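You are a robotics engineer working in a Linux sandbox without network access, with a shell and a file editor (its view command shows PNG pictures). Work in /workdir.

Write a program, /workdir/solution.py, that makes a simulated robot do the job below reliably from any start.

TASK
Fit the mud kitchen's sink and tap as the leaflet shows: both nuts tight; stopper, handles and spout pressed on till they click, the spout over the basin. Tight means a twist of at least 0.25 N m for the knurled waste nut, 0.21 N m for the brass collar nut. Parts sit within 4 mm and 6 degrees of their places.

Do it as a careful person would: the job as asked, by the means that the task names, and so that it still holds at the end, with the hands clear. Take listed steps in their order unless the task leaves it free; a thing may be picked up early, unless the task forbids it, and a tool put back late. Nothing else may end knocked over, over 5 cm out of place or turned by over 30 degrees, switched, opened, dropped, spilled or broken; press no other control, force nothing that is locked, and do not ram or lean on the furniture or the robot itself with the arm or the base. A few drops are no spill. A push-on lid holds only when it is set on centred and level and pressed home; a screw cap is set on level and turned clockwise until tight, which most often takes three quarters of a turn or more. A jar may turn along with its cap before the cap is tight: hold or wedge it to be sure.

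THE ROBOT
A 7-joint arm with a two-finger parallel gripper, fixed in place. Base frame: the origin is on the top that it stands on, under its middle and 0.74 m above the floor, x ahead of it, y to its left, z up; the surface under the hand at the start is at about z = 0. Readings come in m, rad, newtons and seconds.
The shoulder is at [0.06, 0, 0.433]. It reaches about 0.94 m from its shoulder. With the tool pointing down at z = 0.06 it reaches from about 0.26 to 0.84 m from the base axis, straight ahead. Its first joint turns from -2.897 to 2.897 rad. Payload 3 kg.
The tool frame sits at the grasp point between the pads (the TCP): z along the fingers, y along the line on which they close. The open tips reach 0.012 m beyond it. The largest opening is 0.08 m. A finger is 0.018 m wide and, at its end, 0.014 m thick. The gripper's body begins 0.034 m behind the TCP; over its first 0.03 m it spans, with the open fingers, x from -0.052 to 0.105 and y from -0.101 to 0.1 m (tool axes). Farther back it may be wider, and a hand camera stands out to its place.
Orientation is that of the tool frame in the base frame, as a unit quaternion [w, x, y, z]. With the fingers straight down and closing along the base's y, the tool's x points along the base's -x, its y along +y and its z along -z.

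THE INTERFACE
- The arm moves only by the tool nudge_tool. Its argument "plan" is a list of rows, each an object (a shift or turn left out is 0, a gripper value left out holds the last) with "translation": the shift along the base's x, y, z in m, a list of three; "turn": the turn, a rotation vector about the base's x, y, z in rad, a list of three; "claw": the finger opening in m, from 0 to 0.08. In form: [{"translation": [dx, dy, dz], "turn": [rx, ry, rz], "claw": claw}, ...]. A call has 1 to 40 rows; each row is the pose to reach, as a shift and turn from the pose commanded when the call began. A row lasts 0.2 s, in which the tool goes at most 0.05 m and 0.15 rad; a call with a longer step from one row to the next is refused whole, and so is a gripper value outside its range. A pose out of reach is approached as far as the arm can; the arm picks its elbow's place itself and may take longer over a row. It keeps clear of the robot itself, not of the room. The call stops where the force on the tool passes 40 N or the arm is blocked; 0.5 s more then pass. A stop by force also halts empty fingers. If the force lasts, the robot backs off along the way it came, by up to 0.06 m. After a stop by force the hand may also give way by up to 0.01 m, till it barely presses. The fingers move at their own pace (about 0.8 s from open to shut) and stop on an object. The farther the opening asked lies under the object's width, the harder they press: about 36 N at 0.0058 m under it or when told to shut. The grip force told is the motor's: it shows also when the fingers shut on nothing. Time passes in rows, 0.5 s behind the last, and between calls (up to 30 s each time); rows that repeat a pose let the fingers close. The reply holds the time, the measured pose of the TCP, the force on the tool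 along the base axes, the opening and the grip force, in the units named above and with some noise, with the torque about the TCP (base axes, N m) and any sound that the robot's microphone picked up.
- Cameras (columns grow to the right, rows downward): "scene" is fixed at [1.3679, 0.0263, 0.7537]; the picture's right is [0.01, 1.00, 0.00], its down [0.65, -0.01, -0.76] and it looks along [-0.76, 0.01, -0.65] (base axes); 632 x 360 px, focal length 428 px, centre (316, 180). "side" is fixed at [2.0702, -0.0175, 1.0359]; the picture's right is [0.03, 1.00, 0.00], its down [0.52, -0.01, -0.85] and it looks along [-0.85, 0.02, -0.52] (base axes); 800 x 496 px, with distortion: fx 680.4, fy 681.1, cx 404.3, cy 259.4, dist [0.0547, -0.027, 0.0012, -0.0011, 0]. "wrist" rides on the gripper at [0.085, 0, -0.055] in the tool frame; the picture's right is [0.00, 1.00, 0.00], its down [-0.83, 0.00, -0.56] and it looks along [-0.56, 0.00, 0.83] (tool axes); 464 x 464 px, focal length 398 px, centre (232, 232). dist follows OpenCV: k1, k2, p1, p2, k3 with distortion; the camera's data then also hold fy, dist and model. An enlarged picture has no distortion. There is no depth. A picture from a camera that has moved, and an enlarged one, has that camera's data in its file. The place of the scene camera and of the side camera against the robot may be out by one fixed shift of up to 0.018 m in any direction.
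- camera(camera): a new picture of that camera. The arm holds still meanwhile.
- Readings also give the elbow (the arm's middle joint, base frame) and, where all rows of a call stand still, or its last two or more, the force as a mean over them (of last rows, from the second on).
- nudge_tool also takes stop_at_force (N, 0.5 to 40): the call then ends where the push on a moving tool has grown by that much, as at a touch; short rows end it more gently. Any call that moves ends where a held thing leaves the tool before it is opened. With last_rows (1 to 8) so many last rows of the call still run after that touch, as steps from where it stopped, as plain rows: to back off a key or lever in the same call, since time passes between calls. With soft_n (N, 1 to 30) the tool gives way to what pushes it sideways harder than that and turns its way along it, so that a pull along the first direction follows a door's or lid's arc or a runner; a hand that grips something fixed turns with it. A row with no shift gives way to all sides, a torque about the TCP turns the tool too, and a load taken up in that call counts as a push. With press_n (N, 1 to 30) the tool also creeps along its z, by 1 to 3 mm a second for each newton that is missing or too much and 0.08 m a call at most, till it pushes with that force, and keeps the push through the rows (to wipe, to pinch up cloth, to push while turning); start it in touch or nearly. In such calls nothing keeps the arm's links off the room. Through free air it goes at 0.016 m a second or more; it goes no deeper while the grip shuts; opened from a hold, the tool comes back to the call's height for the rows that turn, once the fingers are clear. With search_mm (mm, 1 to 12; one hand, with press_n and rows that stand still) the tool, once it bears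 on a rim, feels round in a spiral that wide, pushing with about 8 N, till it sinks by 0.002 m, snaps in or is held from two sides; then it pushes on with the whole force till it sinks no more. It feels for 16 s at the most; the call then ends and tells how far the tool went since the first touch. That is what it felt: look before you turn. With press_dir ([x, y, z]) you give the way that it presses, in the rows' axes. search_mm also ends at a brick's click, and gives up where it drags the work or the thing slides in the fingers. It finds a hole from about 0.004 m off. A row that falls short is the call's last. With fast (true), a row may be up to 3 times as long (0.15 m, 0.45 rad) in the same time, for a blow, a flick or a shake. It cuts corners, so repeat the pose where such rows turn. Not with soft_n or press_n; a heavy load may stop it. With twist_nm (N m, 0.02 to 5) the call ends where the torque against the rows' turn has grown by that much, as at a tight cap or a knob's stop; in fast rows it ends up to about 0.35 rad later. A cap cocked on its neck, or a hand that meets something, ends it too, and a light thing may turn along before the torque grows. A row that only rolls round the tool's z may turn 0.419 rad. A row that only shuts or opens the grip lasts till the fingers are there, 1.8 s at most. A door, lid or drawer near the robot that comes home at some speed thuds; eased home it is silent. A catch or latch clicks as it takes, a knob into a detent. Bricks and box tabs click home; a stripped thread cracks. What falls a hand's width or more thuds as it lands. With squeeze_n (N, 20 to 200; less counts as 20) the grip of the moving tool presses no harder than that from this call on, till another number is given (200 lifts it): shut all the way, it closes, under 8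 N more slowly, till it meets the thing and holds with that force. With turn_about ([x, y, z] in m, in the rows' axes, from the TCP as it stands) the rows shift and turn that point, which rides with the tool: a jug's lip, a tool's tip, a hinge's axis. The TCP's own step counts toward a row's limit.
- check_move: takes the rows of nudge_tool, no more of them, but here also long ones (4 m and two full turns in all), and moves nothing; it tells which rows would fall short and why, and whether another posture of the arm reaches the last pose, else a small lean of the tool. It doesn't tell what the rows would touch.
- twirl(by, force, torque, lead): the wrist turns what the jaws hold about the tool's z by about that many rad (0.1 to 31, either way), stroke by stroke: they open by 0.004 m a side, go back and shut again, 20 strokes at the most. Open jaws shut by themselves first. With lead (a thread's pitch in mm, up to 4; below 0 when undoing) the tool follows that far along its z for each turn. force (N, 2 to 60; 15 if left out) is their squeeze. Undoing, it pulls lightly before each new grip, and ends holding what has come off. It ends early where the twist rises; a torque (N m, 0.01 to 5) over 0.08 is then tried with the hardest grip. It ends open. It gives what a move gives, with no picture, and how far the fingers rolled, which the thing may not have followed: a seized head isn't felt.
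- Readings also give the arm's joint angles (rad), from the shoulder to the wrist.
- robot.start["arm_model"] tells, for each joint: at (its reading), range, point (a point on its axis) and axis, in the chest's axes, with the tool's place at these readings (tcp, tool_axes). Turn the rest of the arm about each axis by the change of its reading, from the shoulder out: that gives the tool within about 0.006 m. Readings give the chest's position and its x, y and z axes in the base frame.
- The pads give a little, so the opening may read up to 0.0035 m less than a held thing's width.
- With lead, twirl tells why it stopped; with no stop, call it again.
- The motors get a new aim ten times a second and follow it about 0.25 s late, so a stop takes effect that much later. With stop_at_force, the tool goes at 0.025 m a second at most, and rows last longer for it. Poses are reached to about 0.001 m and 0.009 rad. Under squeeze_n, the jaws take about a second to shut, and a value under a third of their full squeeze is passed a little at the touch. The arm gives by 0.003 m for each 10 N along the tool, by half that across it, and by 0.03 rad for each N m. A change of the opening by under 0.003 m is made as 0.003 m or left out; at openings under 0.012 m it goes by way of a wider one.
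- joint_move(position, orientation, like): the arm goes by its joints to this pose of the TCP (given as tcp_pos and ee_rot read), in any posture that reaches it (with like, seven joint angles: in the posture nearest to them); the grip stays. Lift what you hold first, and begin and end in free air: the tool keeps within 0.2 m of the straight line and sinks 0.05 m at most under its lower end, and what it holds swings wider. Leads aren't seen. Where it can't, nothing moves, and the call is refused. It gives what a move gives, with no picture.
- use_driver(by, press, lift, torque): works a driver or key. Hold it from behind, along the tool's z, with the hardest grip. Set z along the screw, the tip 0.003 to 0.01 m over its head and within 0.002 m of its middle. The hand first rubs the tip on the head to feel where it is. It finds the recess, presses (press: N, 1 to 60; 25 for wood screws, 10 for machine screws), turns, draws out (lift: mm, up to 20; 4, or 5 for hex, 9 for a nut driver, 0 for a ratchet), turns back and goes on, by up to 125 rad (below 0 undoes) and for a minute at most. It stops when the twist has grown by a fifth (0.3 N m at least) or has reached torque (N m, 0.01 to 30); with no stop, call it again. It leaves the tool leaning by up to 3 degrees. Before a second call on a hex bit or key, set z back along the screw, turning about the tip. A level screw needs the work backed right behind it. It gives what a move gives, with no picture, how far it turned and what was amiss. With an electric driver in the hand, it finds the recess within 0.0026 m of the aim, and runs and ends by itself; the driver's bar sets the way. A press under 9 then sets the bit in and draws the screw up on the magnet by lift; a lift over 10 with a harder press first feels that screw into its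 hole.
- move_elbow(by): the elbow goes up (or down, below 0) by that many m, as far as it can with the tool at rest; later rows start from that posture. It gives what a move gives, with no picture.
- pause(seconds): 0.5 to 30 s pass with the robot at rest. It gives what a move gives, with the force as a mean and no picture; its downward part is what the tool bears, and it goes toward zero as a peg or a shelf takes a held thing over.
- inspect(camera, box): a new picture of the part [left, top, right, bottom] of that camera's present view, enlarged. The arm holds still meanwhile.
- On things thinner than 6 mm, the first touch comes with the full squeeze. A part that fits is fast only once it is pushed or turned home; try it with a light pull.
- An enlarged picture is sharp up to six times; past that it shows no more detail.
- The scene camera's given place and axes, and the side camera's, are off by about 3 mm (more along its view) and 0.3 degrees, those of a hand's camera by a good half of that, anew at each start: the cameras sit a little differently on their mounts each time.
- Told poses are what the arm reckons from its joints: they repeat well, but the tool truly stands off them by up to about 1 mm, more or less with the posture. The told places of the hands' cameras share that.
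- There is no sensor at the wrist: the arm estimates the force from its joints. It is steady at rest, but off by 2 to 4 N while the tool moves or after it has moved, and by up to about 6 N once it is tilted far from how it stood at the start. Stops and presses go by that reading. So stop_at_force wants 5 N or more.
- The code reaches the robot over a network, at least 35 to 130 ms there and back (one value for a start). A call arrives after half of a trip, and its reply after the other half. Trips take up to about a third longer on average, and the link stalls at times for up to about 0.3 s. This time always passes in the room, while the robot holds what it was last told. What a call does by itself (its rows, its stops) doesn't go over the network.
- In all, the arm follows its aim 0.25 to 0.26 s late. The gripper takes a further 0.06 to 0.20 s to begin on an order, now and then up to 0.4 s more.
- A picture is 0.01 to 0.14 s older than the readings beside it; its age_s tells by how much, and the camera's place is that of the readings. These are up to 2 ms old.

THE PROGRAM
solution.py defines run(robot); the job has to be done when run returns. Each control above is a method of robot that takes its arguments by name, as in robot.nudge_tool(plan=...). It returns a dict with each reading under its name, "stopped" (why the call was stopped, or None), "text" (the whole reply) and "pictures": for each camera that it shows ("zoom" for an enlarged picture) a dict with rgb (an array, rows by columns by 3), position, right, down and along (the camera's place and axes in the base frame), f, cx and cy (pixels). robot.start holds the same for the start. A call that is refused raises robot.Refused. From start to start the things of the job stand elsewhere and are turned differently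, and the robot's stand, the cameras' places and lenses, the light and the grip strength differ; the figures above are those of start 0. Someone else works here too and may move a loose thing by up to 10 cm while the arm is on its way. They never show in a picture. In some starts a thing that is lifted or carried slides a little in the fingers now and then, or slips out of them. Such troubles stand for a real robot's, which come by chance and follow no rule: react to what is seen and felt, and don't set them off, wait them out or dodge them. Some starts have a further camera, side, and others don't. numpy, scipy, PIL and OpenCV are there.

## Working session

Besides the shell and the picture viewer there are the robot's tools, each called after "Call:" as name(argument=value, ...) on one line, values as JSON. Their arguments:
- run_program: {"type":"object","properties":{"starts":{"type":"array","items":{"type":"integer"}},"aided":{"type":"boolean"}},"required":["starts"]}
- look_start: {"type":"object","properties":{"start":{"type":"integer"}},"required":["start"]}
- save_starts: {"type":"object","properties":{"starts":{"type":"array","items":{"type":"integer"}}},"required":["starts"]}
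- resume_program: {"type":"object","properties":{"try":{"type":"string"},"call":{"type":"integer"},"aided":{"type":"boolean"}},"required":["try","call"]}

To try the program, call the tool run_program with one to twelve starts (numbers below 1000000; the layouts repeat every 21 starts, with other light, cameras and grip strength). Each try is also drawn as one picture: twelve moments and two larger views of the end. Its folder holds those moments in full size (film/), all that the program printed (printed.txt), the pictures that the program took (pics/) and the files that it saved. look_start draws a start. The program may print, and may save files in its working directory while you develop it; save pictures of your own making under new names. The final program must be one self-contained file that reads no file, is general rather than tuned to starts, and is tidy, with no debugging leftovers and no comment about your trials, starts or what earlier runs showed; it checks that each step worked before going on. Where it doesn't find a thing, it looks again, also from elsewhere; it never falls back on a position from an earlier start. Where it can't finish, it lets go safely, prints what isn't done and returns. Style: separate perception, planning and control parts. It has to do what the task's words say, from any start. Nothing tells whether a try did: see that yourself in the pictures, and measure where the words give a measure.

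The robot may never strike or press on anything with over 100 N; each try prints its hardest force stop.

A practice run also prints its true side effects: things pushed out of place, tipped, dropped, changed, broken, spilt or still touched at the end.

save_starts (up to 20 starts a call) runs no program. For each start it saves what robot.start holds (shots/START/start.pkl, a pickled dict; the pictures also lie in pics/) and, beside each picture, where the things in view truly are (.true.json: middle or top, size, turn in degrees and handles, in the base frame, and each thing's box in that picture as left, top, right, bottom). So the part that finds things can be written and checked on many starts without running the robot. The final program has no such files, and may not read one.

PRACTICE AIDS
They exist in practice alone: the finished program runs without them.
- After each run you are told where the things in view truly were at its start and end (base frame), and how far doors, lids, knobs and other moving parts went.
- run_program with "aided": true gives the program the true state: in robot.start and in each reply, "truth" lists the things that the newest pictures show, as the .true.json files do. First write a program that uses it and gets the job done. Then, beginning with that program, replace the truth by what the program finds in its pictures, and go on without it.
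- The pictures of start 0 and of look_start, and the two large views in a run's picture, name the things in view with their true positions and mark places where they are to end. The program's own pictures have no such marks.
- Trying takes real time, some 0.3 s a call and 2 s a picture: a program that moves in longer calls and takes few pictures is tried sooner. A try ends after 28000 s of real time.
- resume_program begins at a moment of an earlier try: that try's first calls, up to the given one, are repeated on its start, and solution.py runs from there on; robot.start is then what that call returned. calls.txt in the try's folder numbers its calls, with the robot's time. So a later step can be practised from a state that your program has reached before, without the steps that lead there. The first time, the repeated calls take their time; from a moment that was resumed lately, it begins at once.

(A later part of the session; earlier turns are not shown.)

```bash
cd /workdir; ls; ls dev src; wc -l src/*; cat src/a_geometry.py src/b_world.py
```

```text
dev
m_scene0.png
m_scene1.png
pics
runs
shots
solution.py
src
start0
tools_show.py
v.png
dev:
W0.npy
W6.npy
build.sh
c6.npy
e1.py
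e2.py
harness.py
kin1.py
last.sh
lib0.py
lib1.py
m1.py
m10.py
m11.py
m2.py
m3.py
m4.py
m5.py
m6.py
m7.py
m8.py
m9.py
mont.py
mount0.npy
mount6.npy
n1.py
n10.py
n11.py
n2.py
n3.py
n4.py
n5.py
n6.py
n7.py
n8.py
n9.py
prog.py
util.py
vis0.py

src:
a_geometry.py
b_world.py
c_perception.py
e_planning.py
g_control.py
  209 src/a_geometry.py
  116 src/b_world.py
  185 src/c_perception.py
  168 src/e_planning.py
  100 src/g_control.py
  778 total
"""Fits the mud kitchen's sink and tap in the order of the leaflet.

Geometry    poses, solids and the shapes of the parts, the worktop and the robot
Perception  finds shapes in the wrist camera's pictures, by colour first and then by edges
Planning    chooses grips, viewpoints and paths that are in reach and clear of things
Control     moves the arm and the fingers and takes the pictures
The job     the steps of the leaflet, each one checked before the next begins

Poses are 4 x 4 matrices; units are metres, radians and newtons unless a name says otherwise.
"""
import itertools
from dataclasses import dataclass, field

import cv2
import numpy as np
from scipy.ndimage import gaussian_filter1d
from scipy.optimize import least_squares
from scipy.spatial.transform import Rotation

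# ======================================================================================
# Geometry
# ======================================================================================

MM = 0.001
EX, EY, UP = np.eye(3)
inv = np.linalg.inv
norm = np.linalg.norm


class Trouble(Exception):
    """Something did not go as planned; the step may look afresh and try again."""


def pose(shift=(0, 0, 0), turn=(0, 0, 0)):
    matrix = np.eye(4)
    matrix[:3, :3] = cv2.Rodrigues(np.array(turn, float))[0]
    matrix[:3, 3] = shift
    return matrix


def level(position, yaw=0.0):
    return pose(position, (0, 0, yaw))


def place(frame):
    return frame[..., :3, 3]


def shifted(frame, shift):
    return pose(shift) @ frame


def carry(frame, points):
    """The points, given in the frame (or in each of a stack of frames), in the outer frame."""
    return points @ np.swapaxes(frame[..., :3, :3], -1, -2) + frame[..., None, :3, 3]


def spot(frame, x=0.0, y=0.0, z=0.0):
    return (frame @ (x, y, z, 1))[:3]


def turn_between(first, second):
    return Rotation.from_matrix(second[:3, :3] @ first[:3, :3].T).as_rotvec()


def blend(first, second, share):
    """The pose that lies this share of the way from the first to the second."""
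    result = pose(turn=share * turn_between(first, second)) @ first
    result[:3, 3] = place(first) + share * (place(second) - place(first))
    return result


def yaw_of(frame):
    return np.arctan2(frame[1, 0], frame[0, 0])


def tilt_of(frame):
    return np.arccos(min(1.0, abs(frame[2, 2])))


def wrap(angle, period=2 * np.pi):
    return (angle + period / 2) % period - period / 2


def unit(vectors):
    return vectors / np.maximum(norm(vectors, axis=-1, keepdims=True), 1e-12)


def heading(angle):
    return np.stack([np.cos(angle), np.sin(angle), np.zeros_like(angle)], -1)


def apart(first, second):
    """The level distance between two points."""
    return norm((np.asarray(first) - second)[..., :2], axis=-1)


def hand_down(position, yaw=0.0, pitch=0.0, roll=0.0):
    """A tool pose with the fingers down and the camera looking along the yaw.

    Pitch leans the hand away from its camera's side, roll leans it towards a finger."""
    upright = level(position, yaw) @ np.diag([-1.0, 1, -1, 1])
    return upright @ pose(turn=(roll, 0, 0)) @ pose(turn=(0, pitch, 0))


@dataclass
class Solid:
    """A box, widened all round its z axis by a radius and drilled along it by a bore."""
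    low: np.ndarray
    high: np.ndarray
    radius: float = 0.0
    bore: float = 0.0
    frame: np.ndarray = field(default_factory=pose)

    def at(self, frame):
        return Solid(self.low, self.high, self.radius, self.bore, frame @ self.frame)

    def ball(self):
        """The middle and the radius of a ball that holds the solid."""
        half = (self.high - self.low) / 2
        return spot(self.frame, *(self.low + half)), np.hypot(norm(half[:2]) + self.radius, half[2])

    def distance(self, points):
        local = (points - place(self.frame)) @ self.frame[:3, :3]
        x, y, z = np.moveaxis(np.maximum(self.low - local, local - self.high), -1, 0)
        side = np.hypot(x.clip(0), y.clip(0)) + np.maximum(x, y).clip(max=0) - self.radius
        if self.bore:
            side = np.maximum(side, self.bore - np.hypot(local[..., 0], local[..., 1]))
        return np.hypot(side.clip(0), z.clip(0)) + np.maximum(side, z).clip(max=0)

    def skin(self, pitch):
        """Points on the solid, about a pitch apart."""
        def span(low, high):
            return np.linspace(low, high, 1 + int(np.ceil((high - low) / pitch)))

        if self.radius:
            rings = [r * heading(span(0, 2 * np.pi * r) / r) for r in span(max(self.bore, MM), self.radius)]
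            points = np.vstack([np.vstack(rings) + z * UP for z in span(self.low[2], self.high[2])])
        else:
            points = np.array(list(itertools.product(*map(span, self.low, self.high))))
        points = carry(self.frame, points)
        return points[np.abs(self.distance(points)) < 0.1 * MM]


def box(xs, ys, zs, bore=0.0):
    """A box from three ranges in mm."""
    low, high = np.sort([xs, ys, zs]).T * MM
    return Solid(low, high, bore=bore * MM)


def drum(radius, zs, bore=0.0, at=(0, 0)):
    """An upright cylinder or ring, in mm."""
    return Solid(UP * zs[0] * MM, UP * zs[1] * MM, radius * MM, bore * MM, pose(np.r_[at, 0] * MM))


def rod(radius, start, end):
    """A cylinder between two points, in mm."""
    along = np.subtract(end, start)
    turn = Rotation.align_vectors([along], [UP])[0].as_rotvec()
    return drum(radius, (0, norm(along))).at(pose(np.multiply(start, MM), turn))


def distance_to(solids, points, within):
    """Each point's distance from the nearest solid, as far as it lies under `within`."""
    flat = points.reshape(-1, 3)
    nearest = np.full(len(flat), float(within))
    low, high = flat.min(0), flat.max(0)
    for solid in solids:
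        middle, reach = solid.ball()
        if norm(middle - middle.clip(low, high)) < reach + within:
            near = np.flatnonzero(((flat - middle) ** 2).sum(1) < (reach + within) ** 2)
            nearest[near] = np.minimum(nearest[near], solid.distance(flat[near]))
    return nearest.reshape(points.shape[:-1])


# An edge is a list of rows: a point, the direction there and, for a tube's outline, its radius.

def circle(radius, z, at=(0, 0)):
    angles = np.linspace(0, 2 * np.pi, int(np.clip(4 * radius, 24, 120)), endpoint=False)
    return np.c_[(radius * heading(angles) + (*at, z)) * MM, heading(angles + np.pi / 2), 0 * angles]


def line(*corners, tube=0.0, pitch=3.0):
    rows = []
    for start, end in zip(corners, corners[1:]):
        along = np.subtract(end, start)
        count = int(np.clip(norm(along) / pitch, 1, 40))
        rows += [[*(start + along * (i + 0.5) / count) * MM, *unit(along), tube * MM] for i in range(count)]
    return np.array(rows)


def frame_edges(xs, ys, z):
    return line(*[(xs[i], ys[j], z) for i, j in ((0, 0), (1, 0), (1, 1), (0, 1), (0, 0))])


@dataclass
class Shape:
    """What a thing looks like, with the origin in the middle of its foot."""
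    solids: list
    edges: list
    colour: str = ""
    top: float = 0.0          # height of the face that shows its colour
    period: float = 0.0       # the turn after which it looks the same; 0 for round things

    def solids_at(self, frame):
        return [solid.at(frame) for solid in self.solids]

    def skin(self, pitch=8 * MM):
        return np.vstack([solid.skin(pitch) for solid in self.solids])


STEM_PITCH = 58


def nut_shape(radius, bore, height, colour):
    """A knurled ring whose rims are chamfered."""
    solids = [drum(radius - 0.3, (1, height - 0.8), bore + 0.2), drum(radius - 1, (0, height), bore + 1.2)]
    rims = ((radius - 0.8, height), (radius, height - 0.8), (bore + 1, height), (bore, height - 1), (radius - 0.2, 1))
    return Shape(solids, [circle(r, z) for r, z in rims], colour, height * MM)


def plate_shape(height, holes, chamfer, colour):
    """The gasket or the bridge: a bar with a hole for each of the three stems."""
    centres = (-STEM_PITCH, 0, STEM_PITCH)
    solids = [box(xs, (-19, 19), (0, height), bore + chamfer / 2).at(pose((x * MM, 0, 0)))
              for x, xs, bore in zip(centres, ((-22, 29), (-29, 29), (-29, 22)), holes)]
    edges = [frame_edges((-80, 80), (-19, 19), z) for z in (0, height)]
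    for x, bore in zip(centres, holes):
        edges += [circle(bore + chamfer, height, (x, 0)), circle(bore, height - chamfer if chamfer else 0, (x, 0))]
    return Shape(solids, edges, colour, height * MM, np.pi)


def handle_shape(colour):
    """A hub with a cross of four arms, whose edges are rounded."""
    corners = [(y, z) for y in (-3.5, 3.5) for z in (17, 22.5)]
    arm = [((11, *corner), (20, *corner)) for corner in corners]
    arm += [((20, *corners[i]), (20, *corners[j])) for i, j in ((0, 1), (1, 3), (3, 2), (2, 0))]
    edges = [line(*carry(level((0, 0, 0), k * np.pi / 2), np.array(ends)), tube=2, pitch=1.5)
             for k in range(4) for ends in arm]
    solids = [drum(10.8, (0, 11)), drum(9.5, (11, 24)), drum(8.7, (24, 26)),
              box((-21.3, 21.3), (-4.8, 4.8), (15.7, 23.9)), box((-4.8, 4.8), (-21.3, 21.3), (15.7, 23.9))]
    return Shape(solids, edges + [circle(11, 1), circle(9, 26)], colour, 0.024, np.pi / 2)


def spout_shape():
    """The origin is under the socket and the nozzle lies along +x."""
    bend = np.linspace(0, np.pi / 2, 5)
    path = ([(0, 0, 31)] + [(37 - 37 * np.cos(a), 0, 70.5 + 37 * np.sin(a)) for a in bend]
            + [(67 + 18 * np.sin(a), 0, 89.5 + 18 * np.cos(a)) for a in bend] + [(85, 0, 73)])
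    solids = [drum(11.7, (0, 19)), drum(8.5, (19, 31)), drum(9, (60, 72), at=(85, 0))]
    edges = [line(*path, tube=8), line((0, 0, 1), (0, 0, 18), tube=12, pitch=1.5),
             line((85, 0, 61), (85, 0, 71), tube=9.3, pitch=1.5), circle(12, 0), circle(12, 19.3),
             circle(9, 28.5), circle(9.3, 60, (85, 0)), circle(9.3, 72, (85, 0))]
    return Shape(solids + [rod(7.6, a, b) for a, b in zip(path, path[1:])], edges, "steel", 0.112, 2 * np.pi)


SHAPES = {
    "basin": Shape([drum(90.7, (59, 60.5), 80), drum(80, (45, 59), 77), drum(76.5, (30, 45), 73.5),
                    drum(73, (15, 30), 70), drum(69, (2.5, 15), 66), drum(65, (0, 2.5), 13.5)],
                   [circle(91, 60.2), circle(79.5, 60), circle(13.3, 2)], "steel", 0.06),
    "seal": Shape([drum(24, (0, 4), 13)], [circle(r, z) for r in (24, 13) for z in (0.3, 3.9)], "red", 0.004),
    "waste nut": nut_shape(23, 12.3, 18, "steel"),
    "stopper": Shape([drum(8.5, (0, 7)), drum(16.8, (7, 9.5)), drum(14, (9.5, 12)), drum(7.7, (12, 26)),
                      drum(5.8, (26, 29))],
                     [circle(17, 7.3), circle(17, 9.5), circle(8, 26.2), circle(6, 29),
                      line((0, 0, 13), (0, 0, 26), tube=8, pitch=1.5)], "black", 0.01),
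    "gasket": plate_shape(5, (7, 9.9, 7), 0, "black"),
    "bridge": plate_shape(20, (6.7, 9.7, 6.7), 1.1, "steel"),
    "collar nut": nut_shape(16, 9.25, 13, "brass"),
    "red handle": handle_shape("red"),
    "blue handle": handle_shape("blue"),
    "spout": spout_shape(),
}

# Three parts are handed out on wooden rests, at these heights.
REST_HEIGHT = {"seal": 0.016, "gasket": 0.020, "spout": 0.0104}
SEAL_REST = [drum(50, (0, 8)), drum(30, (8, 16))]
PARTS_BOARD = ([box((-24, 186), (-22, 78), (0, 10))]
               + [box((x - 4, x + 4), (18, 78), (10, 20)) for x in (72, 133)])      # in the spout's frame
SPOUT_FROM_GASKET = (0.105, 0.049)
SPOUT_LEAN = 0.03

# The leaflet leans back from its front edge, which lies along y; it faces +x.
LEAFLET_TOP = (-153, 265)
LEAFLET = Shape(
    [box((-193, 0), (-210, 210), (0, 6))]
    + [box((-193 + 30 * k / 8, LEAFLET_TOP[0] * k / 8 - 6), (-210, 210), (33 * k, 33 * k + 33)) for k in range(8)],
    [line((0, -210, 0), (0, 210, 0), (LEAFLET_TOP[0], 210, LEAFLET_TOP[1]),
          (LEAFLET_TOP[0], -210, LEAFLET_TOP[1]), (0, -210, 0))], period=2 * np.pi)


# The worktop's frame: the origin is on the table under the drain, x points to the front
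# and y to the side of the blue dot.
DECK = 94
STEM_LINE = -136
DOTS = {"red": -100, "blue": 100}
DOT_RADIUS = 7.8
DECK_X, DECK_Y = (-174, 106), (-160, 160)
STEMS = (-STEM_PITCH, STEM_PITCH)

WORKTOP = Shape(
    [box(DECK_X, DECK_Y, (76, DECK), bore=81.5), box(DECK_X, DECK_Y, (0, 76), bore=100),
     drum(26, (0, 35.5)), drum(12, (35.5, 51)), drum(8, (DECK, 116), at=(STEM_LINE, 0)),
     drum(9, (116, 135), at=(STEM_LINE, 0)), drum(6, (135, 151), at=(STEM_LINE, 0))]
    + [drum(r, zs, at=(STEM_LINE, y)) for y in STEMS for r, zs in ((6, (DECK, 124)), (4, (124, 134)))],
    [circle(DOT_RADIUS, DECK, (STEM_LINE, y)) for y in DOTS.values()]
    + [line((STEM_LINE, y, 98), (STEM_LINE, y, 121), tube=6) for y in STEMS]
    + [circle(81.5, DECK), circle(26, 35.5), frame_edges(DECK_X, DECK_Y, DECK)])

TABLE = box((-2000, 2000), (-2000, 2000), (-50, 0))
ROBOT_STAND = [box((-210, 140), (-130, 220), (68, 100)), drum(85, (0, 520), at=(60, 0)),
               drum(38, (0, 1200), at=(-170, 170))]

# The hand, in the tool's frame: body, counterweight, camera with its arm, flange, cable.
HAND = [box((-19, 19), (-102, 102), (-106, -34)), box((-52, -19), (-16, 16), (-82, -46)),
        box((75, 111), (-18, 18), (-85, -49)), box((19, 75), (-12, 12), (-100, -70)),
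        drum(90, (-150, -112)), box((-15, 15), (60, 107), (-128, -85))]


def finger_solids(opening):
    """The two fingers in the tool's frame."""
    half = opening / MM / 2
    return [box((-wide, wide), (side * (half + inner), side * (half + outer)), zs) for side in (-1, 1)
            for wide, inner, outer, zs in ((9.5, 0, 14.5, (-7, 12)), (10, 3, 20, (-22, -7)),
                                           (10.5, 3, 25.5, (-35, -22)))]
```

```bash
cd /workdir; cat src/c_perception.py src/e_planning.py
```

```text
# ======================================================================================
# Perception
# ======================================================================================

def ramp(value, low, high):
    return np.clip((value - low) / (high - low), 0, 1)


class View:
    """A wrist picture with the tool's pose; `mount` is the camera's pose on the tool."""

    def __init__(self, picture, tool, opening, mount):
        self.rgb = picture["rgb"]
        self.focal, self.centre = picture["f"], np.array([picture["cx"], picture["cy"]])
        self.tool, self.opening, self.camera = tool, opening, tool @ mount
        self.size = np.array(self.rgb.shape[1::-1])
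        self.tone = cv2.GaussianBlur(np.log(self.rgb.astype(np.float32) + 25), (0, 0), 0.7)

    def project(self, points, camera=None):
        camera = self.camera if camera is None else camera
        local = (points - place(camera)) @ camera[:3, :3]
        return self.centre + self.focal * local[..., :2] / np.maximum(local[..., 2:], MM)

    def holds(self, pixels, border=3):
        return ((pixels > border) & (pixels < self.size - border)).all(-1)

    def pixel_size(self, point):
        return norm(point - place(self.camera)) / self.focal

    @staticmethod
    def sample(image, pixels):
        """The image's values at a two-dimensional array of pixel places."""
        return cv2.remap(image, (pixels - 0.5).astype(np.float32), None, cv2.INTER_LINEAR,
                         borderMode=cv2.BORDER_REPLICATE)

    def sees(self, points, solids):
        """Which of the points lie in the picture and are not hidden by solids or fingers."""
        rays = unit(place(self.camera) - points)
        steps = np.r_[0.5, np.arange(2, 30, 2), np.arange(30, 150, 4)] * MM
        way = points[:, None] + steps[:, None] * rays[:, None]
        hidden = (distance_to(solids, way, MM) < -0.2 * MM).any(1)
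        pixels = self.project(points)
        return self.holds(pixels) & ~hidden & (self.sample(self.finger_mask(), pixels[None])[0] < 0.1)

    def finger_mask(self):
        mask = np.zeros(self.rgb.shape[:2], np.float32)
        for solid in finger_solids(self.opening):
            corners = np.array(list(itertools.product(*zip(solid.low, solid.high))))
            pixels = self.project(carry(self.tool, corners)).astype(np.int32)
            cv2.fillConvexPoly(mask, cv2.convexHull(pixels), 1)
        return cv2.dilate(mask, np.ones((5, 5)))

    def colour(self, name):
        """How well each pixel matches the named colour, from 0 to 1."""
        rgb = cv2.GaussianBlur(self.rgb.astype(np.float32), (0, 0), 0.6) + 8
        red, blue = np.log(rgb[..., 0] / rgb[..., 1]), np.log(rgb[..., 2] / rgb[..., 1])
        bright = rgb.max(-1)
        plain = ramp(red, -0.42, -0.22) * ramp(red, 0.4, 0.2) * ramp(np.abs(blue), 0.36, 0.2)
        return {
            "red": lambda: ramp(red, 0.45, 0.7),
            "blue": lambda: ramp(blue, 0.22, 0.42),
            "brass": lambda: ramp(blue, -0.2, -0.55) * ramp(red, 0.65, 0.45),
            "steel": lambda: plain * ramp(bright, 45, 75),
            "black": lambda: ramp(red, -0.45, -0.25) * ramp(red, 0.45, 0.25) * ramp(bright, 85, 60),
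            "wood": lambda: ramp(red - blue, 0.08, 0.22) * ramp(red, 0.7, 0.5) * ramp(bright, 60, 100),
            "table": lambda: ramp(red, -0.2, -0.4) * ramp(blue, 0.36, 0.22),
        }[name]().astype(np.float32)


class Outline:
    """The edges of a shape that one view shows, when the shape stands about at a pose."""

    def __init__(self, shape, frame, view, screens=()):
        rows = np.vstack(shape.edges)
        points, ways, tube = rows[:, :3], rows[:, 3:6], rows[:, 6:]
        side = tube * unit(np.cross(ways, points - place(inv(frame) @ view.camera)))
        both = tube[:, 0] > 0
        points = np.vstack([points + side, (points - side)[both]])
        ways = np.vstack([ways, ways[both]])
        seen = view.sees(carry(frame, points), shape.solids_at(frame) + list(screens))
        self.view, self.points, self.ways = view, points[seen], ways[seen]

    def __len__(self):
        return len(self.points)

    def pixels(self, frame):
        return self.view.project(carry(frame, self.points))

    def normals(self, frame):
        along = unit(self.view.project(carry(frame, self.points + 0.1 * MM * self.ways)) - self.pixels(frame))
        return along[..., ::-1] * (-1, 1)

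    def strength(self, frames, gap):
        """How clearly each point lies on an edge (0 to 1), for each of a stack of poses."""
        pixels, normals = self.pixels(frames), gap * self.normals(frames)
        step = norm(self.view.sample(self.view.tone, pixels + normals)
                    - self.view.sample(self.view.tone, pixels - normals), axis=-1)
        return step ** 2 / (step ** 2 + EDGE_STEP ** 2)

    def match(self, frame, reach):
        """For each point the best edge within `reach` pixels: its place, normal and weight."""
        pixels, normals = self.pixels(frame), self.normals(frame)
        offsets = np.arange(-reach - 2, reach + 2.1, 0.5)
        profile = self.view.sample(self.view.tone, pixels[:, None] + offsets[:, None] * normals[:, None])
        slope = 6 * norm(gaussian_filter1d(profile, 1.2, axis=1, order=1, mode="nearest"), axis=-1)
        peaks = (slope[:, 1:-1] > slope[:, :-2]) & (slope[:, 1:-1] >= slope[:, 2:])
        merit = peaks * np.sqrt(slope[:, 1:-1]) * np.exp(-(offsets[1:-1] / reach) ** 2)
        rows, best = np.arange(len(self)), merit.argmax(1) + 1
        left, peak, right = (slope[rows, best + k] for k in (-1, 0, 1))
        offset = offsets[best] + (0.25 * (left - right) / np.minimum(left - 2 * peak + right, -1e-6)).clip(-0.5, 0.5)
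        weight = peaks[rows, best - 1] * peak ** 2 / (peak ** 2 + EDGE_STEP ** 2)
        return pixels + offset[:, None] * normals, normals, weight


EDGE_STEP = 0.15          # the change of log colour across an edge that counts as half clear


def moved(frame, pivot, change):
    """The frame after a shift and a turn (six numbers) in the pivot's axes, about its origin."""
    return pivot @ pose(change[:3], change[3:]) @ inv(pivot) @ frame


def refine(shape, frame, views, leeway, pivot, screens=(), reaches=(6, 4, 2.5, 2)):
    """Draws the shape's edges onto the pictures' edges.

    `leeway` says how far it may well shift and turn in the pivot's axes. Returns the pose
    and the share of its edges that the pictures bear out."""
    leeway = np.asarray(leeway, float)
    free = np.flatnonzero(leeway)
    scaled, support = np.zeros(len(free)), 0.0

    def frame_at(values):
        change = np.zeros(6)
        change[free] = values * leeway[free]
        return moved(frame, pivot, change)

    outlines = [o for o in (Outline(shape, frame, view, screens) for view in views) if len(o) >= 12]
    if not outlines:
        return frame, 0.0
    for reach in reaches:
        found = [outline.match(frame_at(scaled), reach) for outline in outlines]
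        targets, normals, weights = (np.concatenate(column) for column in zip(*found))

        def misses(values):
            pixels = np.concatenate([outline.pixels(frame_at(values)) for outline in outlines])
            return ((pixels - targets) * normals).sum(1)

        slopes = np.array([(misses(scaled + 0.01 * e) - misses(scaled)) / 0.01 for e in np.eye(len(free))])
        for _ in range(3):
            miss = misses(scaled)
            trust = weights / (1 + (miss / (0.4 * reach)) ** 2) ** 2 * 30 * len(outlines) / len(miss)
            scaled = scaled - np.linalg.solve((slopes * trust) @ slopes.T + np.eye(len(free)),
                                              (slopes * trust) @ miss + scaled)
        support = np.mean(weights * ramp(np.abs(misses(scaled)), 2.5, 1.2))
    return frame_at(scaled), support


def fit(shape, frame, views, leeway, pivot=None, screens=(), search=None):
    """Like `refine`, after trying a grid of poses out to `search` either way."""
    pivot = level(place(frame), yaw_of(frame)) if pivot is None else pivot
    search = np.asarray(leeway if search is None else search, float)
    outlines = [o for o in (Outline(shape, frame, view, screens) for view in views) if len(o) >= 12]
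    if not outlines:
        return frame, 0.0
    middle = carry(frame, outlines[0].points)
    lever = np.sqrt(np.mean(norm(middle - place(pivot), axis=1) ** 2))
    spans = search * np.r_[1, 1, 1, [lever] * 3] / outlines[0].view.pixel_size(middle.mean(0))
    pitch = 3.0
    while np.prod(2 * np.ceil(spans / pitch) + 1) > 2500:
        pitch *= 1.15
    grid = np.array(list(itertools.product(*[np.linspace(-limit, limit, 2 * int(np.ceil(span / pitch)) + 1)
                                             for limit, span in zip(search, spans)])))
    changes = np.tile(np.eye(4), (len(grid), 1, 1))
    changes[:, :3, :3], changes[:, :3, 3] = Rotation.from_rotvec(grid[:, 3:]).as_matrix(), grid[:, :3]
    frames = pivot @ changes @ inv(pivot) @ frame
    merit = sum(outline.strength(frames, 0.6 * pitch).mean(1) for outline in outlines)
    results = []
    for _ in range(4):
        best = merit.argmax()
        results.append(refine(shape, frames[best], views, leeway, pivot, screens, (1.5 * pitch, pitch, 2.5, 2)))
        merit[(np.abs(grid - grid[best]) * spans <= 1.5 * pitch * search).all(1)] = -1
    best = max(results, key=lambda result: result[1])[0]
    return refine(shape, best, views, leeway, pivot, screens, (2.5, 2))


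# ======================================================================================
# Planning
# ======================================================================================

class Kinematics:
    """The arm's joints, for whole stacks of postures. The elbow is always planned upright."""

    def __init__(self, start):
        model = start["arm_model"]
        chest = np.array(start["chest position"])
        self.zero, self.limits = np.array(model["at"]), np.array(model["range"])
        self.points, self.axes = np.array(model["point"]) + chest, unit(np.array(model["axis"]))
        self.tool = tool_pose(start)
        self.shoulder = self.points[0]

    def forward(self, joints):
        """The tool's poses, and each joint's axis and a point on it."""
        turn, shift = np.tile(np.eye(3), (len(joints), 1, 1)), np.zeros((len(joints), 3))
        axes, points = [], []
        for axis, point, angle in zip(self.axes, self.points, (joints - self.zero).T):
            axes.append(turn @ axis)
            points.append(turn @ point + shift)
            turn = turn @ Rotation.from_rotvec(np.outer(angle, axis)).as_matrix()
            shift = points[-1] - turn @ point
        frames = np.tile(np.eye(4), (len(joints), 1, 1))
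        frames[:, :3, :3], frames[:, :3, 3] = turn, shift
        return frames @ self.tool, np.stack(axes, 1), np.stack(points, 1)

    def azimuth(self, points):
        return np.arctan2(points[..., 1] - self.shoulder[1], points[..., 0] - self.shoulder[0])

    def solve(self, tools):
        """Joints for each tool pose, and how far they stay from their ends (below 0: out of reach)."""
        tools = np.asarray(tools)
        azimuth = self.azimuth(place(tools) - 0.21 * tools[:, :3, 2])
        middle = self.limits[6].mean()
        roll = middle + wrap(azimuth - np.arctan2(-tools[:, 0, 1], tools[:, 1, 1]) - middle)
        joints = np.c_[azimuth, np.tile([0.4, 0, 2.0, 0, 0.8], (len(tools), 1)), roll]
        for _ in range(30):
            reached, axes, points = self.forward(joints)
            turn = Rotation.from_matrix(tools[:, :3, :3] @ np.swapaxes(reached[:, :3, :3], 1, 2)).as_rotvec()
            error = np.c_[place(tools) - place(reached), turn]
            if np.abs(error).max() < 1e-4:
                break
            slopes = np.concatenate([np.cross(axes, place(reached)[:, None] - points), axes], 2)
            slopes[:, 2] = 0
            step = slopes @ np.linalg.solve(np.swapaxes(slopes, 1, 2) @ slopes + 2e-4 * np.eye(6), error[..., None])
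            joints += step[..., 0] / np.maximum(1, np.abs(step).max(1) / 0.4)
        joints[:, 6] = middle + wrap(joints[:, 6] - middle)
        slack = np.minimum(joints - self.limits[:, 0], self.limits[:, 1] - joints)
        slack[:, 3] = np.minimum(slack[:, 3], joints[:, 3] - STRAIGHTEST_ELBOW)
        return joints, np.where(np.abs(error).max(1) < 5e-4, slack.min(1), -1.0)

    def link_balls(self, joints):
        """Middles of balls of LINK_RADIUS that cover the forearm and the wrist."""
        tools, axes, points = self.forward(joints)
        elbow, wrist, across = points[:, 3], points[:, 5], axes[:, 5]
        balls = [wrist + share * (elbow - wrist) + side * across
                 for share in (0, 0.15, 0.3, 0.45) for side in (-0.005, 0.07)]
        balls += [wrist + share * (elbow - wrist) for share in (0.6, 0.8, 1)]
        balls += [place(tools) - back * tools[:, :3, 2] for back in (0.17, 0.21, 0.24)]
        return np.stack(balls, 1)


def tool_pose(reading):
    w, x, y, z = reading["ee_rot"]
    return pose(reading["tcp_pos"], Rotation.from_quat([x, y, z, w]).as_rotvec())


STRAIGHTEST_ELBOW = 0.75
LINK_RADIUS = 0.06
JOINT_SLACK = 0.06
FAR = 0.08                # clearances beyond this are not told apart
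PATH_CLEARANCE = 0.02
HAND_SKIN = np.vstack([solid.skin(10 * MM) for solid in HAND])
NO_LOAD = np.zeros((0, 3))


def hand_skin(opening, load=NO_LOAD):
    return np.vstack([HAND_SKIN, load] + [solid.skin(5 * MM) for solid in finger_solids(opening)])


class Planner:
    def __init__(self, start):
        self.arm = Kinematics(start)

    def clearance(self, joints, skin, solids):
        """For each posture, the gap between the solids and the hand's skin or the arm."""
        tools = self.arm.forward(joints)[0]
        hand = distance_to(list(solids) + ROBOT_STAND, carry(tools, skin), FAR).min(1)
        links = distance_to(solids, self.arm.link_balls(joints), FAR + LINK_RADIUS).min(1)
        return np.minimum(hand, links - LINK_RADIUS)

    def via(self, tool, height):
        """Joints that hold the tool at the height, as nearly over its place as they can."""
        outward = heading(self.arm.azimuth(place(tool)))
        rise = max(0, height - tool[2, 3]) * UP
        shifts = sorted(np.arange(-0.24, 0.25, 0.02), key=abs)
        joints, slack = self.arm.solve([shifted(tool, rise + shift * outward) for shift in shifts])
        return joints[np.argmax(np.minimum(slack, 0.15))]

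    def route(self, start, goal, skin, solids):
        """Tool poses from start to goal, with their clearances, over the lowest way that is free."""
        ends, slack = self.arm.solve([start, goal])
        if slack[1] < 0:
            raise Trouble("a place is out of reach")
        gaps = self.clearance(ends, skin, solids)
        lowest = min(start[2, 3], goal[2, 3])
        best = None
        for height in [None] + list(np.arange(lowest + 0.03, 0.52, 0.035)):
            stations = ends if height is None else [ends[0], self.via(start, height), self.via(goal, height), ends[1]]
            joints = np.vstack([np.linspace(a, b, 2 + int(np.abs(b - a).max() / 0.03))[:-1]
                                for a, b in zip(stations, stations[1:])] + [ends[1]])
            tools = self.arm.forward(joints)[0]
            gap = self.clearance(joints, skin, solids)
            needed = np.min([g - MM + 0.15 * norm(place(tools) - place(end), axis=1)
                             for g, end in zip(gaps, (start, goal))], axis=0).clip(max=PATH_CLEARANCE)
            spare = (gap - needed).min()
            if best is None or spare > best[0]:
                best = spare, gap.min(), tools, gap
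            if spare >= 0:
                break
        spare, least, tools, gap = best
        if spare < 0 and least < min(5 * MM, gaps.min() - MM):
            raise Trouble("no way is free")
        tools[-1] = goal
        return tools, gap

    def choose(self, options, skin, solids, gap=6 * MM, keep=40):
        """Ranks options (cost, tool poses); those out of reach or nearer to the solids than the
        gap are left out. Returns (cost, index) pairs, the best first."""
        counts = np.cumsum([0] + [len(tools) for _, tools in options])
        joints, slack = self.arm.solve([tool for _, tools in options for tool in tools])
        slack = np.minimum.reduceat(slack, counts[:-1])
        costs = np.array([cost for cost, _ in options]) + 2 * ramp(slack, 0.3, 0) ** 2
        ranking = []
        for index in np.argsort(costs):
            if len(ranking) >= keep or (ranking and costs[index] > min(ranking)[0]):
                break
            if slack[index] >= JOINT_SLACK:
                least = self.clearance(joints[counts[index]:counts[index + 1]], skin, solids).min()
                if least >= gap:
                    ranking.append((costs[index] + ramp(least, gap + 0.015, gap), index))
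        return sorted(ranking)

    def effort(self, start, tools):
        """A small cost for the way that the joints have to go."""
        joints = self.arm.solve([start, *tools])[0]
        return 0.1 * np.abs(joints[1:] - joints[0]).max(1)

    def viewpoint(self, start, mount, target, distance, solids, bearing=None, slant=0.0):
        """A tool pose whose camera looks at the target from the distance: if it can, along the
        bearing and slanted that much from straight down."""
        tools, costs = [], []
        camera_tilt = tilt_of(mount)
        for yaw in np.arange(0, 2 * np.pi, np.pi / 8) + (bearing or 0.0):
            for lean in slant + np.array([0, -0.2, 0.2, -0.4, 0.4]):
                tool = hand_down((0, 0, 0), yaw, camera_tilt - lean)
                camera = tool @ mount
                tools.append(shifted(tool, target - distance * camera[:3, 2] - place(camera)))
                costs.append(3 * abs(lean - slant) + (0 if bearing is None else 1.5 * abs(wrap(yaw - bearing))))
        costs = costs + self.effort(start, tools)
        ranking = self.choose([(c, [t]) for c, t in zip(costs, tools)], hand_skin(0.08), solids, PATH_CLEARANCE)
        if not ranking:
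            raise Trouble("no viewpoint is in reach")
        return tools[ranking[0][1]]
```

```bash
cd /workdir; cat src/g_control.py dev/harness.py dev/util.py dev/build.sh dev/e2.py
```

```text
# ======================================================================================
# Control
# ======================================================================================

class Hand:
    """The robot's controls, in poses. `aim` is the pose that was last commanded."""

    def __init__(self, robot):
        self.robot = robot
        self.reading = robot.start
        self.aim = self.tool
        picture = robot.start["pictures"]["wrist"]
        axes = Rotation.from_matrix(np.c_[picture["right"], picture["down"], picture["along"]])
        self.mount = inv(self.tool) @ pose(picture["position"], axes.as_rotvec())
        self.clicks = 0

    @property
    def tool(self):
        return tool_pose(self.reading)

    @property
    def opening(self):
        return self.reading["gripper_width"]

    def call(self, control, **arguments):
        try:
            self.reading = getattr(self.robot, control)(**arguments)
        except self.robot.Refused as refusal:
            raise Trouble(f"{control} was refused: {refusal}") from None
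        self.clicks += any(sound in str(self.reading.get("heard", "")) for sound in ("snap", "click"))
        return self.reading["stopped"]

    def look(self):
        self.call("pause", seconds=0.5)
        return View(self.robot.camera(camera="wrist")["pictures"]["wrist"], self.tool, self.opening, self.mount)

    def rows(self, tools, claw=None):
        grip = {} if claw is None else {"claw": float(claw)}
        return [{"translation": (place(tool) - place(self.aim)).tolist(),
                 "turn": turn_between(self.aim, tool).tolist(), **grip} for tool in tools]

    def run(self, tools, claw=None, **options):
        """Runs through the poses, one row each. Returns why it was stopped, if it was."""
        tools = list(tools)
        while tools:
            count = 1
            while count < min(40, len(tools)) and norm(turn_between(self.aim, tools[count])) < 2.6:
                count += 1
            stopped = self.call("nudge_tool", plan=self.rows(tools[:count], claw), **options)
            self.aim, tools = tools[count - 1], tools[count:]
            if stopped or "out of reach" in self.reading["text"]:
                self.aim = self.tool
                return stopped or "out of reach"
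        return None

    def line(self, goal, step, claw=None, **options):
        """Goes straight to the goal, by at most that step in each row."""
        count = max(norm(place(goal) - place(self.aim)) / step, norm(turn_between(self.aim, goal)) / 0.08)
        shares = np.linspace(0, 1, 2 + int(count))[1:]
        return self.run([blend(self.aim, goal, share) for share in shares], claw, **options)

    def glide(self, goal, step=0.015, claw=None):
        """A straight move through air that is known to be free."""
        stopped = self.line(goal, step, claw)
        if stopped:
            raise Trouble(f"a move was stopped: {stopped}")

    def follow(self, tools, gaps):
        """Follows a planned route, the more slowly the nearer it passes things."""
        steps = np.clip(0.008 + 0.45 * gaps, 0.01, 0.04)
        rows, last = [], self.aim
        for tool, ahead, step in zip(tools, tools[1:], steps):
            if norm(place(ahead) - place(last)) > step or norm(turn_between(last, ahead)) > 3.2 * step:
                rows.append(tool)
                last = tool
        stopped = self.run(rows + [tools[-1]])
        if stopped:
            raise Trouble(f"a move was stopped: {stopped}")

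    def jump(self, tool, joints):
        """Goes by the joints, into the given posture."""
        x, y, z, w = Rotation.from_matrix(tool[:3, :3]).as_quat().tolist()
        stopped = self.call("joint_move", position=place(tool).tolist(), orientation=[w, x, y, z],
                            like=joints.tolist())
        self.aim = self.tool if stopped else tool
        if stopped:
            raise Trouble(f"a move was stopped: {stopped}")

    def settle(self, goal):
        """Takes out what is left of the arm's error at the goal."""
        for _ in range(3):
            error = place(goal) - place(self.tool)
            if norm(error) < 0.35 * MM:
                return
            self.run([shifted(self.aim, 0.7 * error.clip(-0.01, 0.01))] * 2)

    def fingers(self, opening):
        self.run([self.aim] * 4, opening)


import pickle as _pk
def say(*a):
    with open('say.txt','a') as f: print(*a,file=f)
np.set_printoptions(precision=3,suppress=True,linewidth=220)
class Tap:
    """records every call; replays an earlier record first if given"""
    def __init__(s,robot,replay=None,upto=0):
        s.r=robot; s.Refused=robot.Refused if robot else RuntimeError; s.log=[]; s.old=[]; s.start=robot.start if robot else None
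        if replay:
            d=_pk.load(open(replay,'rb')); s.start=d['start']; s.old=d['calls'][:upto]
    def __getattr__(s,name):
        def f(**k):
            n=len(s.log)
            if n<len(s.old):
                nm,k0,r=s.old[n]
                assert nm==name,(n,nm,name)
                k=k0
            else:
                try: r=getattr(s.r,name)(**k)
                except s.Refused as e: r=e
            s.log.append((name,k,r))
            if isinstance(r,Exception): say(n+1,name,'REFUSED',r); raise r
            if 'tcp_pos' in r and name!='pause':
                known=('clock','tcp_pos','ee_rot','wrist_force','moment','gripper_width','grasp_force','joint angles','elbow','chest position','chest axes',"joints allow a turn about the tool's z of",'mean force','stops so far')
                extra=[l[:160] for l in r['text'].split('\n') if l.split(':')[0] not in known]
                say('  ',n+1,name[:5],len(k.get('plan',[])),{a:b for a,b in k.items() if a not in('plan','like','position','orientation')} or '','t%.0f'%r['clock'],np.round(np.array(r['tcp_pos'])*1e3,1),'F',r['wrist_force'],'w',r['gripper_width'],'q3 %.2f q5 %.2f'%(r['joint angles'][2],r['joint angles'][4]),*extra)
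            return r
        return f
    def save(s): _pk.dump(dict(start=s.start,calls=s.log),open('calls.pkl','wb'))
import sys,pickle,glob,json; sys.path.insert(0,'/workdir/dev')
import numpy as np, cv2
from prog import *
from vis0 import sheet
np.set_printoptions(precision=2,suppress=True,linewidth=200)
def L(r,n=6): return pickle.load(open(f'/workdir/runs/{r:03d}_start{n}/log.pkl','rb'))
def truth0(n):
    T={}
    for f in glob.glob(f'/workdir/shots/{n}/pics/*.true.json'):
        for t in json.load(open(f))['things']: T[t['name']]=t
    return T
ca=unit(np.array([-0.5625,0,0.8268])); M0=np.eye(4); M0[:3,:3]=np.c_[[0,1,0],np.cross(ca,[0,1,0]),ca]; M0[:3,3]=[.085,0,-.055]
C6=np.array([1.41,0.59,0.48,2.89,1.17,0.63])*1e-3
M6=np.load('/workdir/dev/mount6.npy')
def V(e,M=M6):
    T=np.eye(4); T[:3,:3]=e['R']; T[:3,3]=e['p']; return View(e['pic'],T,e['w'],M)
def overlay(view,items,scale=1,crop=None,screens=()):
    im=view.rgb.copy(); o=np.zeros(2)
    if crop is not None:
        c,h=crop; o=np.clip(np.round(c-h),0,464-2*h).astype(int); im=im[o[1]:o[1]+2*h,o[0]:o[0]+2*h]; scale=scale*232/h
    im=cv2.resize(im,None,fx=scale,fy=scale,interpolation=cv2.INTER_CUBIC)
    for sh,T in items:
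        ol=Outline(sh,T,view,screens)
        for u in (ol.pixels(T)-o)*scale-0.5: cv2.circle(im,tuple(np.round(u*16).astype(int).tolist()),14,(255,255,0),-1,cv2.LINE_AA,4)
    return im
TN={'basin':'small steel basin','seal':'red waste seal','waste nut':'knurled waste nut','stopper':'black sink stopper','gasket':'black tap gasket','bridge':'chrome tap bridge','collar nut':'brass collar nut','red handle':'red tap handle','blue handle':'blue tap handle','spout':'swan neck spout'}
def true_pose(T,name):
    t=T[TN[name]]
    if name=='spout':
        g=T['black tap gasket']; u=heading(np.radians(t['yaw']+90))
        if (np.array(t['centre'])-g['centre'])@u<0: u=-u
        return level([*(np.array(t['centre'])+u*0.0405)[:2],0.01],np.arctan2(-u[1],-u[0]))
    return level([*t['centre'][:2],t['foot_top_z'][0]],np.radians(t['yaw']))
def calls(r,n): return pickle.load(open(f'/workdir/runs/{r:03d}_start{n}/calls.pkl','rb'))
def told_mount(start):
    p=start['pictures']['wrist']; return inv(tool_pose(start))@pose(p['position'],Rotation.from_matrix(np.c_[p['right'],p['down'],p['along']]).as_rotvec())
def views(r,n,M=None):
    d=calls(r,n); out=[]; last=d['start']; M=told_mount(last) if M is None else M
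    for i,(name,k,rep) in enumerate(d['calls']):
        if isinstance(rep,Exception): continue
        if 'tcp_pos' in rep: last=rep
        for cam,p in rep.get('pictures',{}).items():
            if cam in('wrist','zoom'): v=View(p,tool_pose(last),last['gripper_width'],M); v.n=i+1; out.append(v)
    return out
cd /workdir; cat src/[a-z]_*.py > dev/prog.py
def run(robot):
    tap=Tap(robot); h=Hand(tap); pl=Planner(tap.start); h.mount=np.load('/workdir/dev/mount0.npy'); W=np.load('/workdir/dev/W0.npy')
    solids=WORKTOP.solids_at(W)+[TABLE,box((-100,70),(-220,220),(0,270)).at(level((0.343,-0.255,0),np.radians(56))),drum(95,(0,62),at=(781,-140)),drum(60,(0,130),at=(149,230))]
    def travel(g):
        h.follow(*pl.route(h.aim,g,hand_skin(0.08),solids))
        if abs(h.reading['joint angles'][2])>0.25: h.jump(g,pl.arm.solve([g])[0][0])
    try:
        for P,half,dist in [((.438,.324,.013),.03,.22),((.462,.253,.007),.024,.22),((.345,.259,.015),.09,.24),((.149,.23,.07),.085,.27),((.585,-.215,.018),.05,.22),((.656,-.338,.009),.03,.22),((.641,-.425,.015),.026,.22),((.781,-.14,.04),.11,.28)]:
          for b,sl in ((0,0.0),(0,0.8),(120,0.8),(240,0.8)):
            P=np.array(P)
            try:
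                g=pl.viewpoint(h.aim,h.mount,P,dist,solids,pl.arm.azimuth(P)+np.radians(b),sl); travel(g)
            except Trouble as e: say('trouble',e); continue
            h.call('pause',seconds=0.5); k=int(half*398/dist)
            tap.inspect(camera='wrist',box=[232-k,232-k,232+k,232+k])
    finally: tap.save()
```

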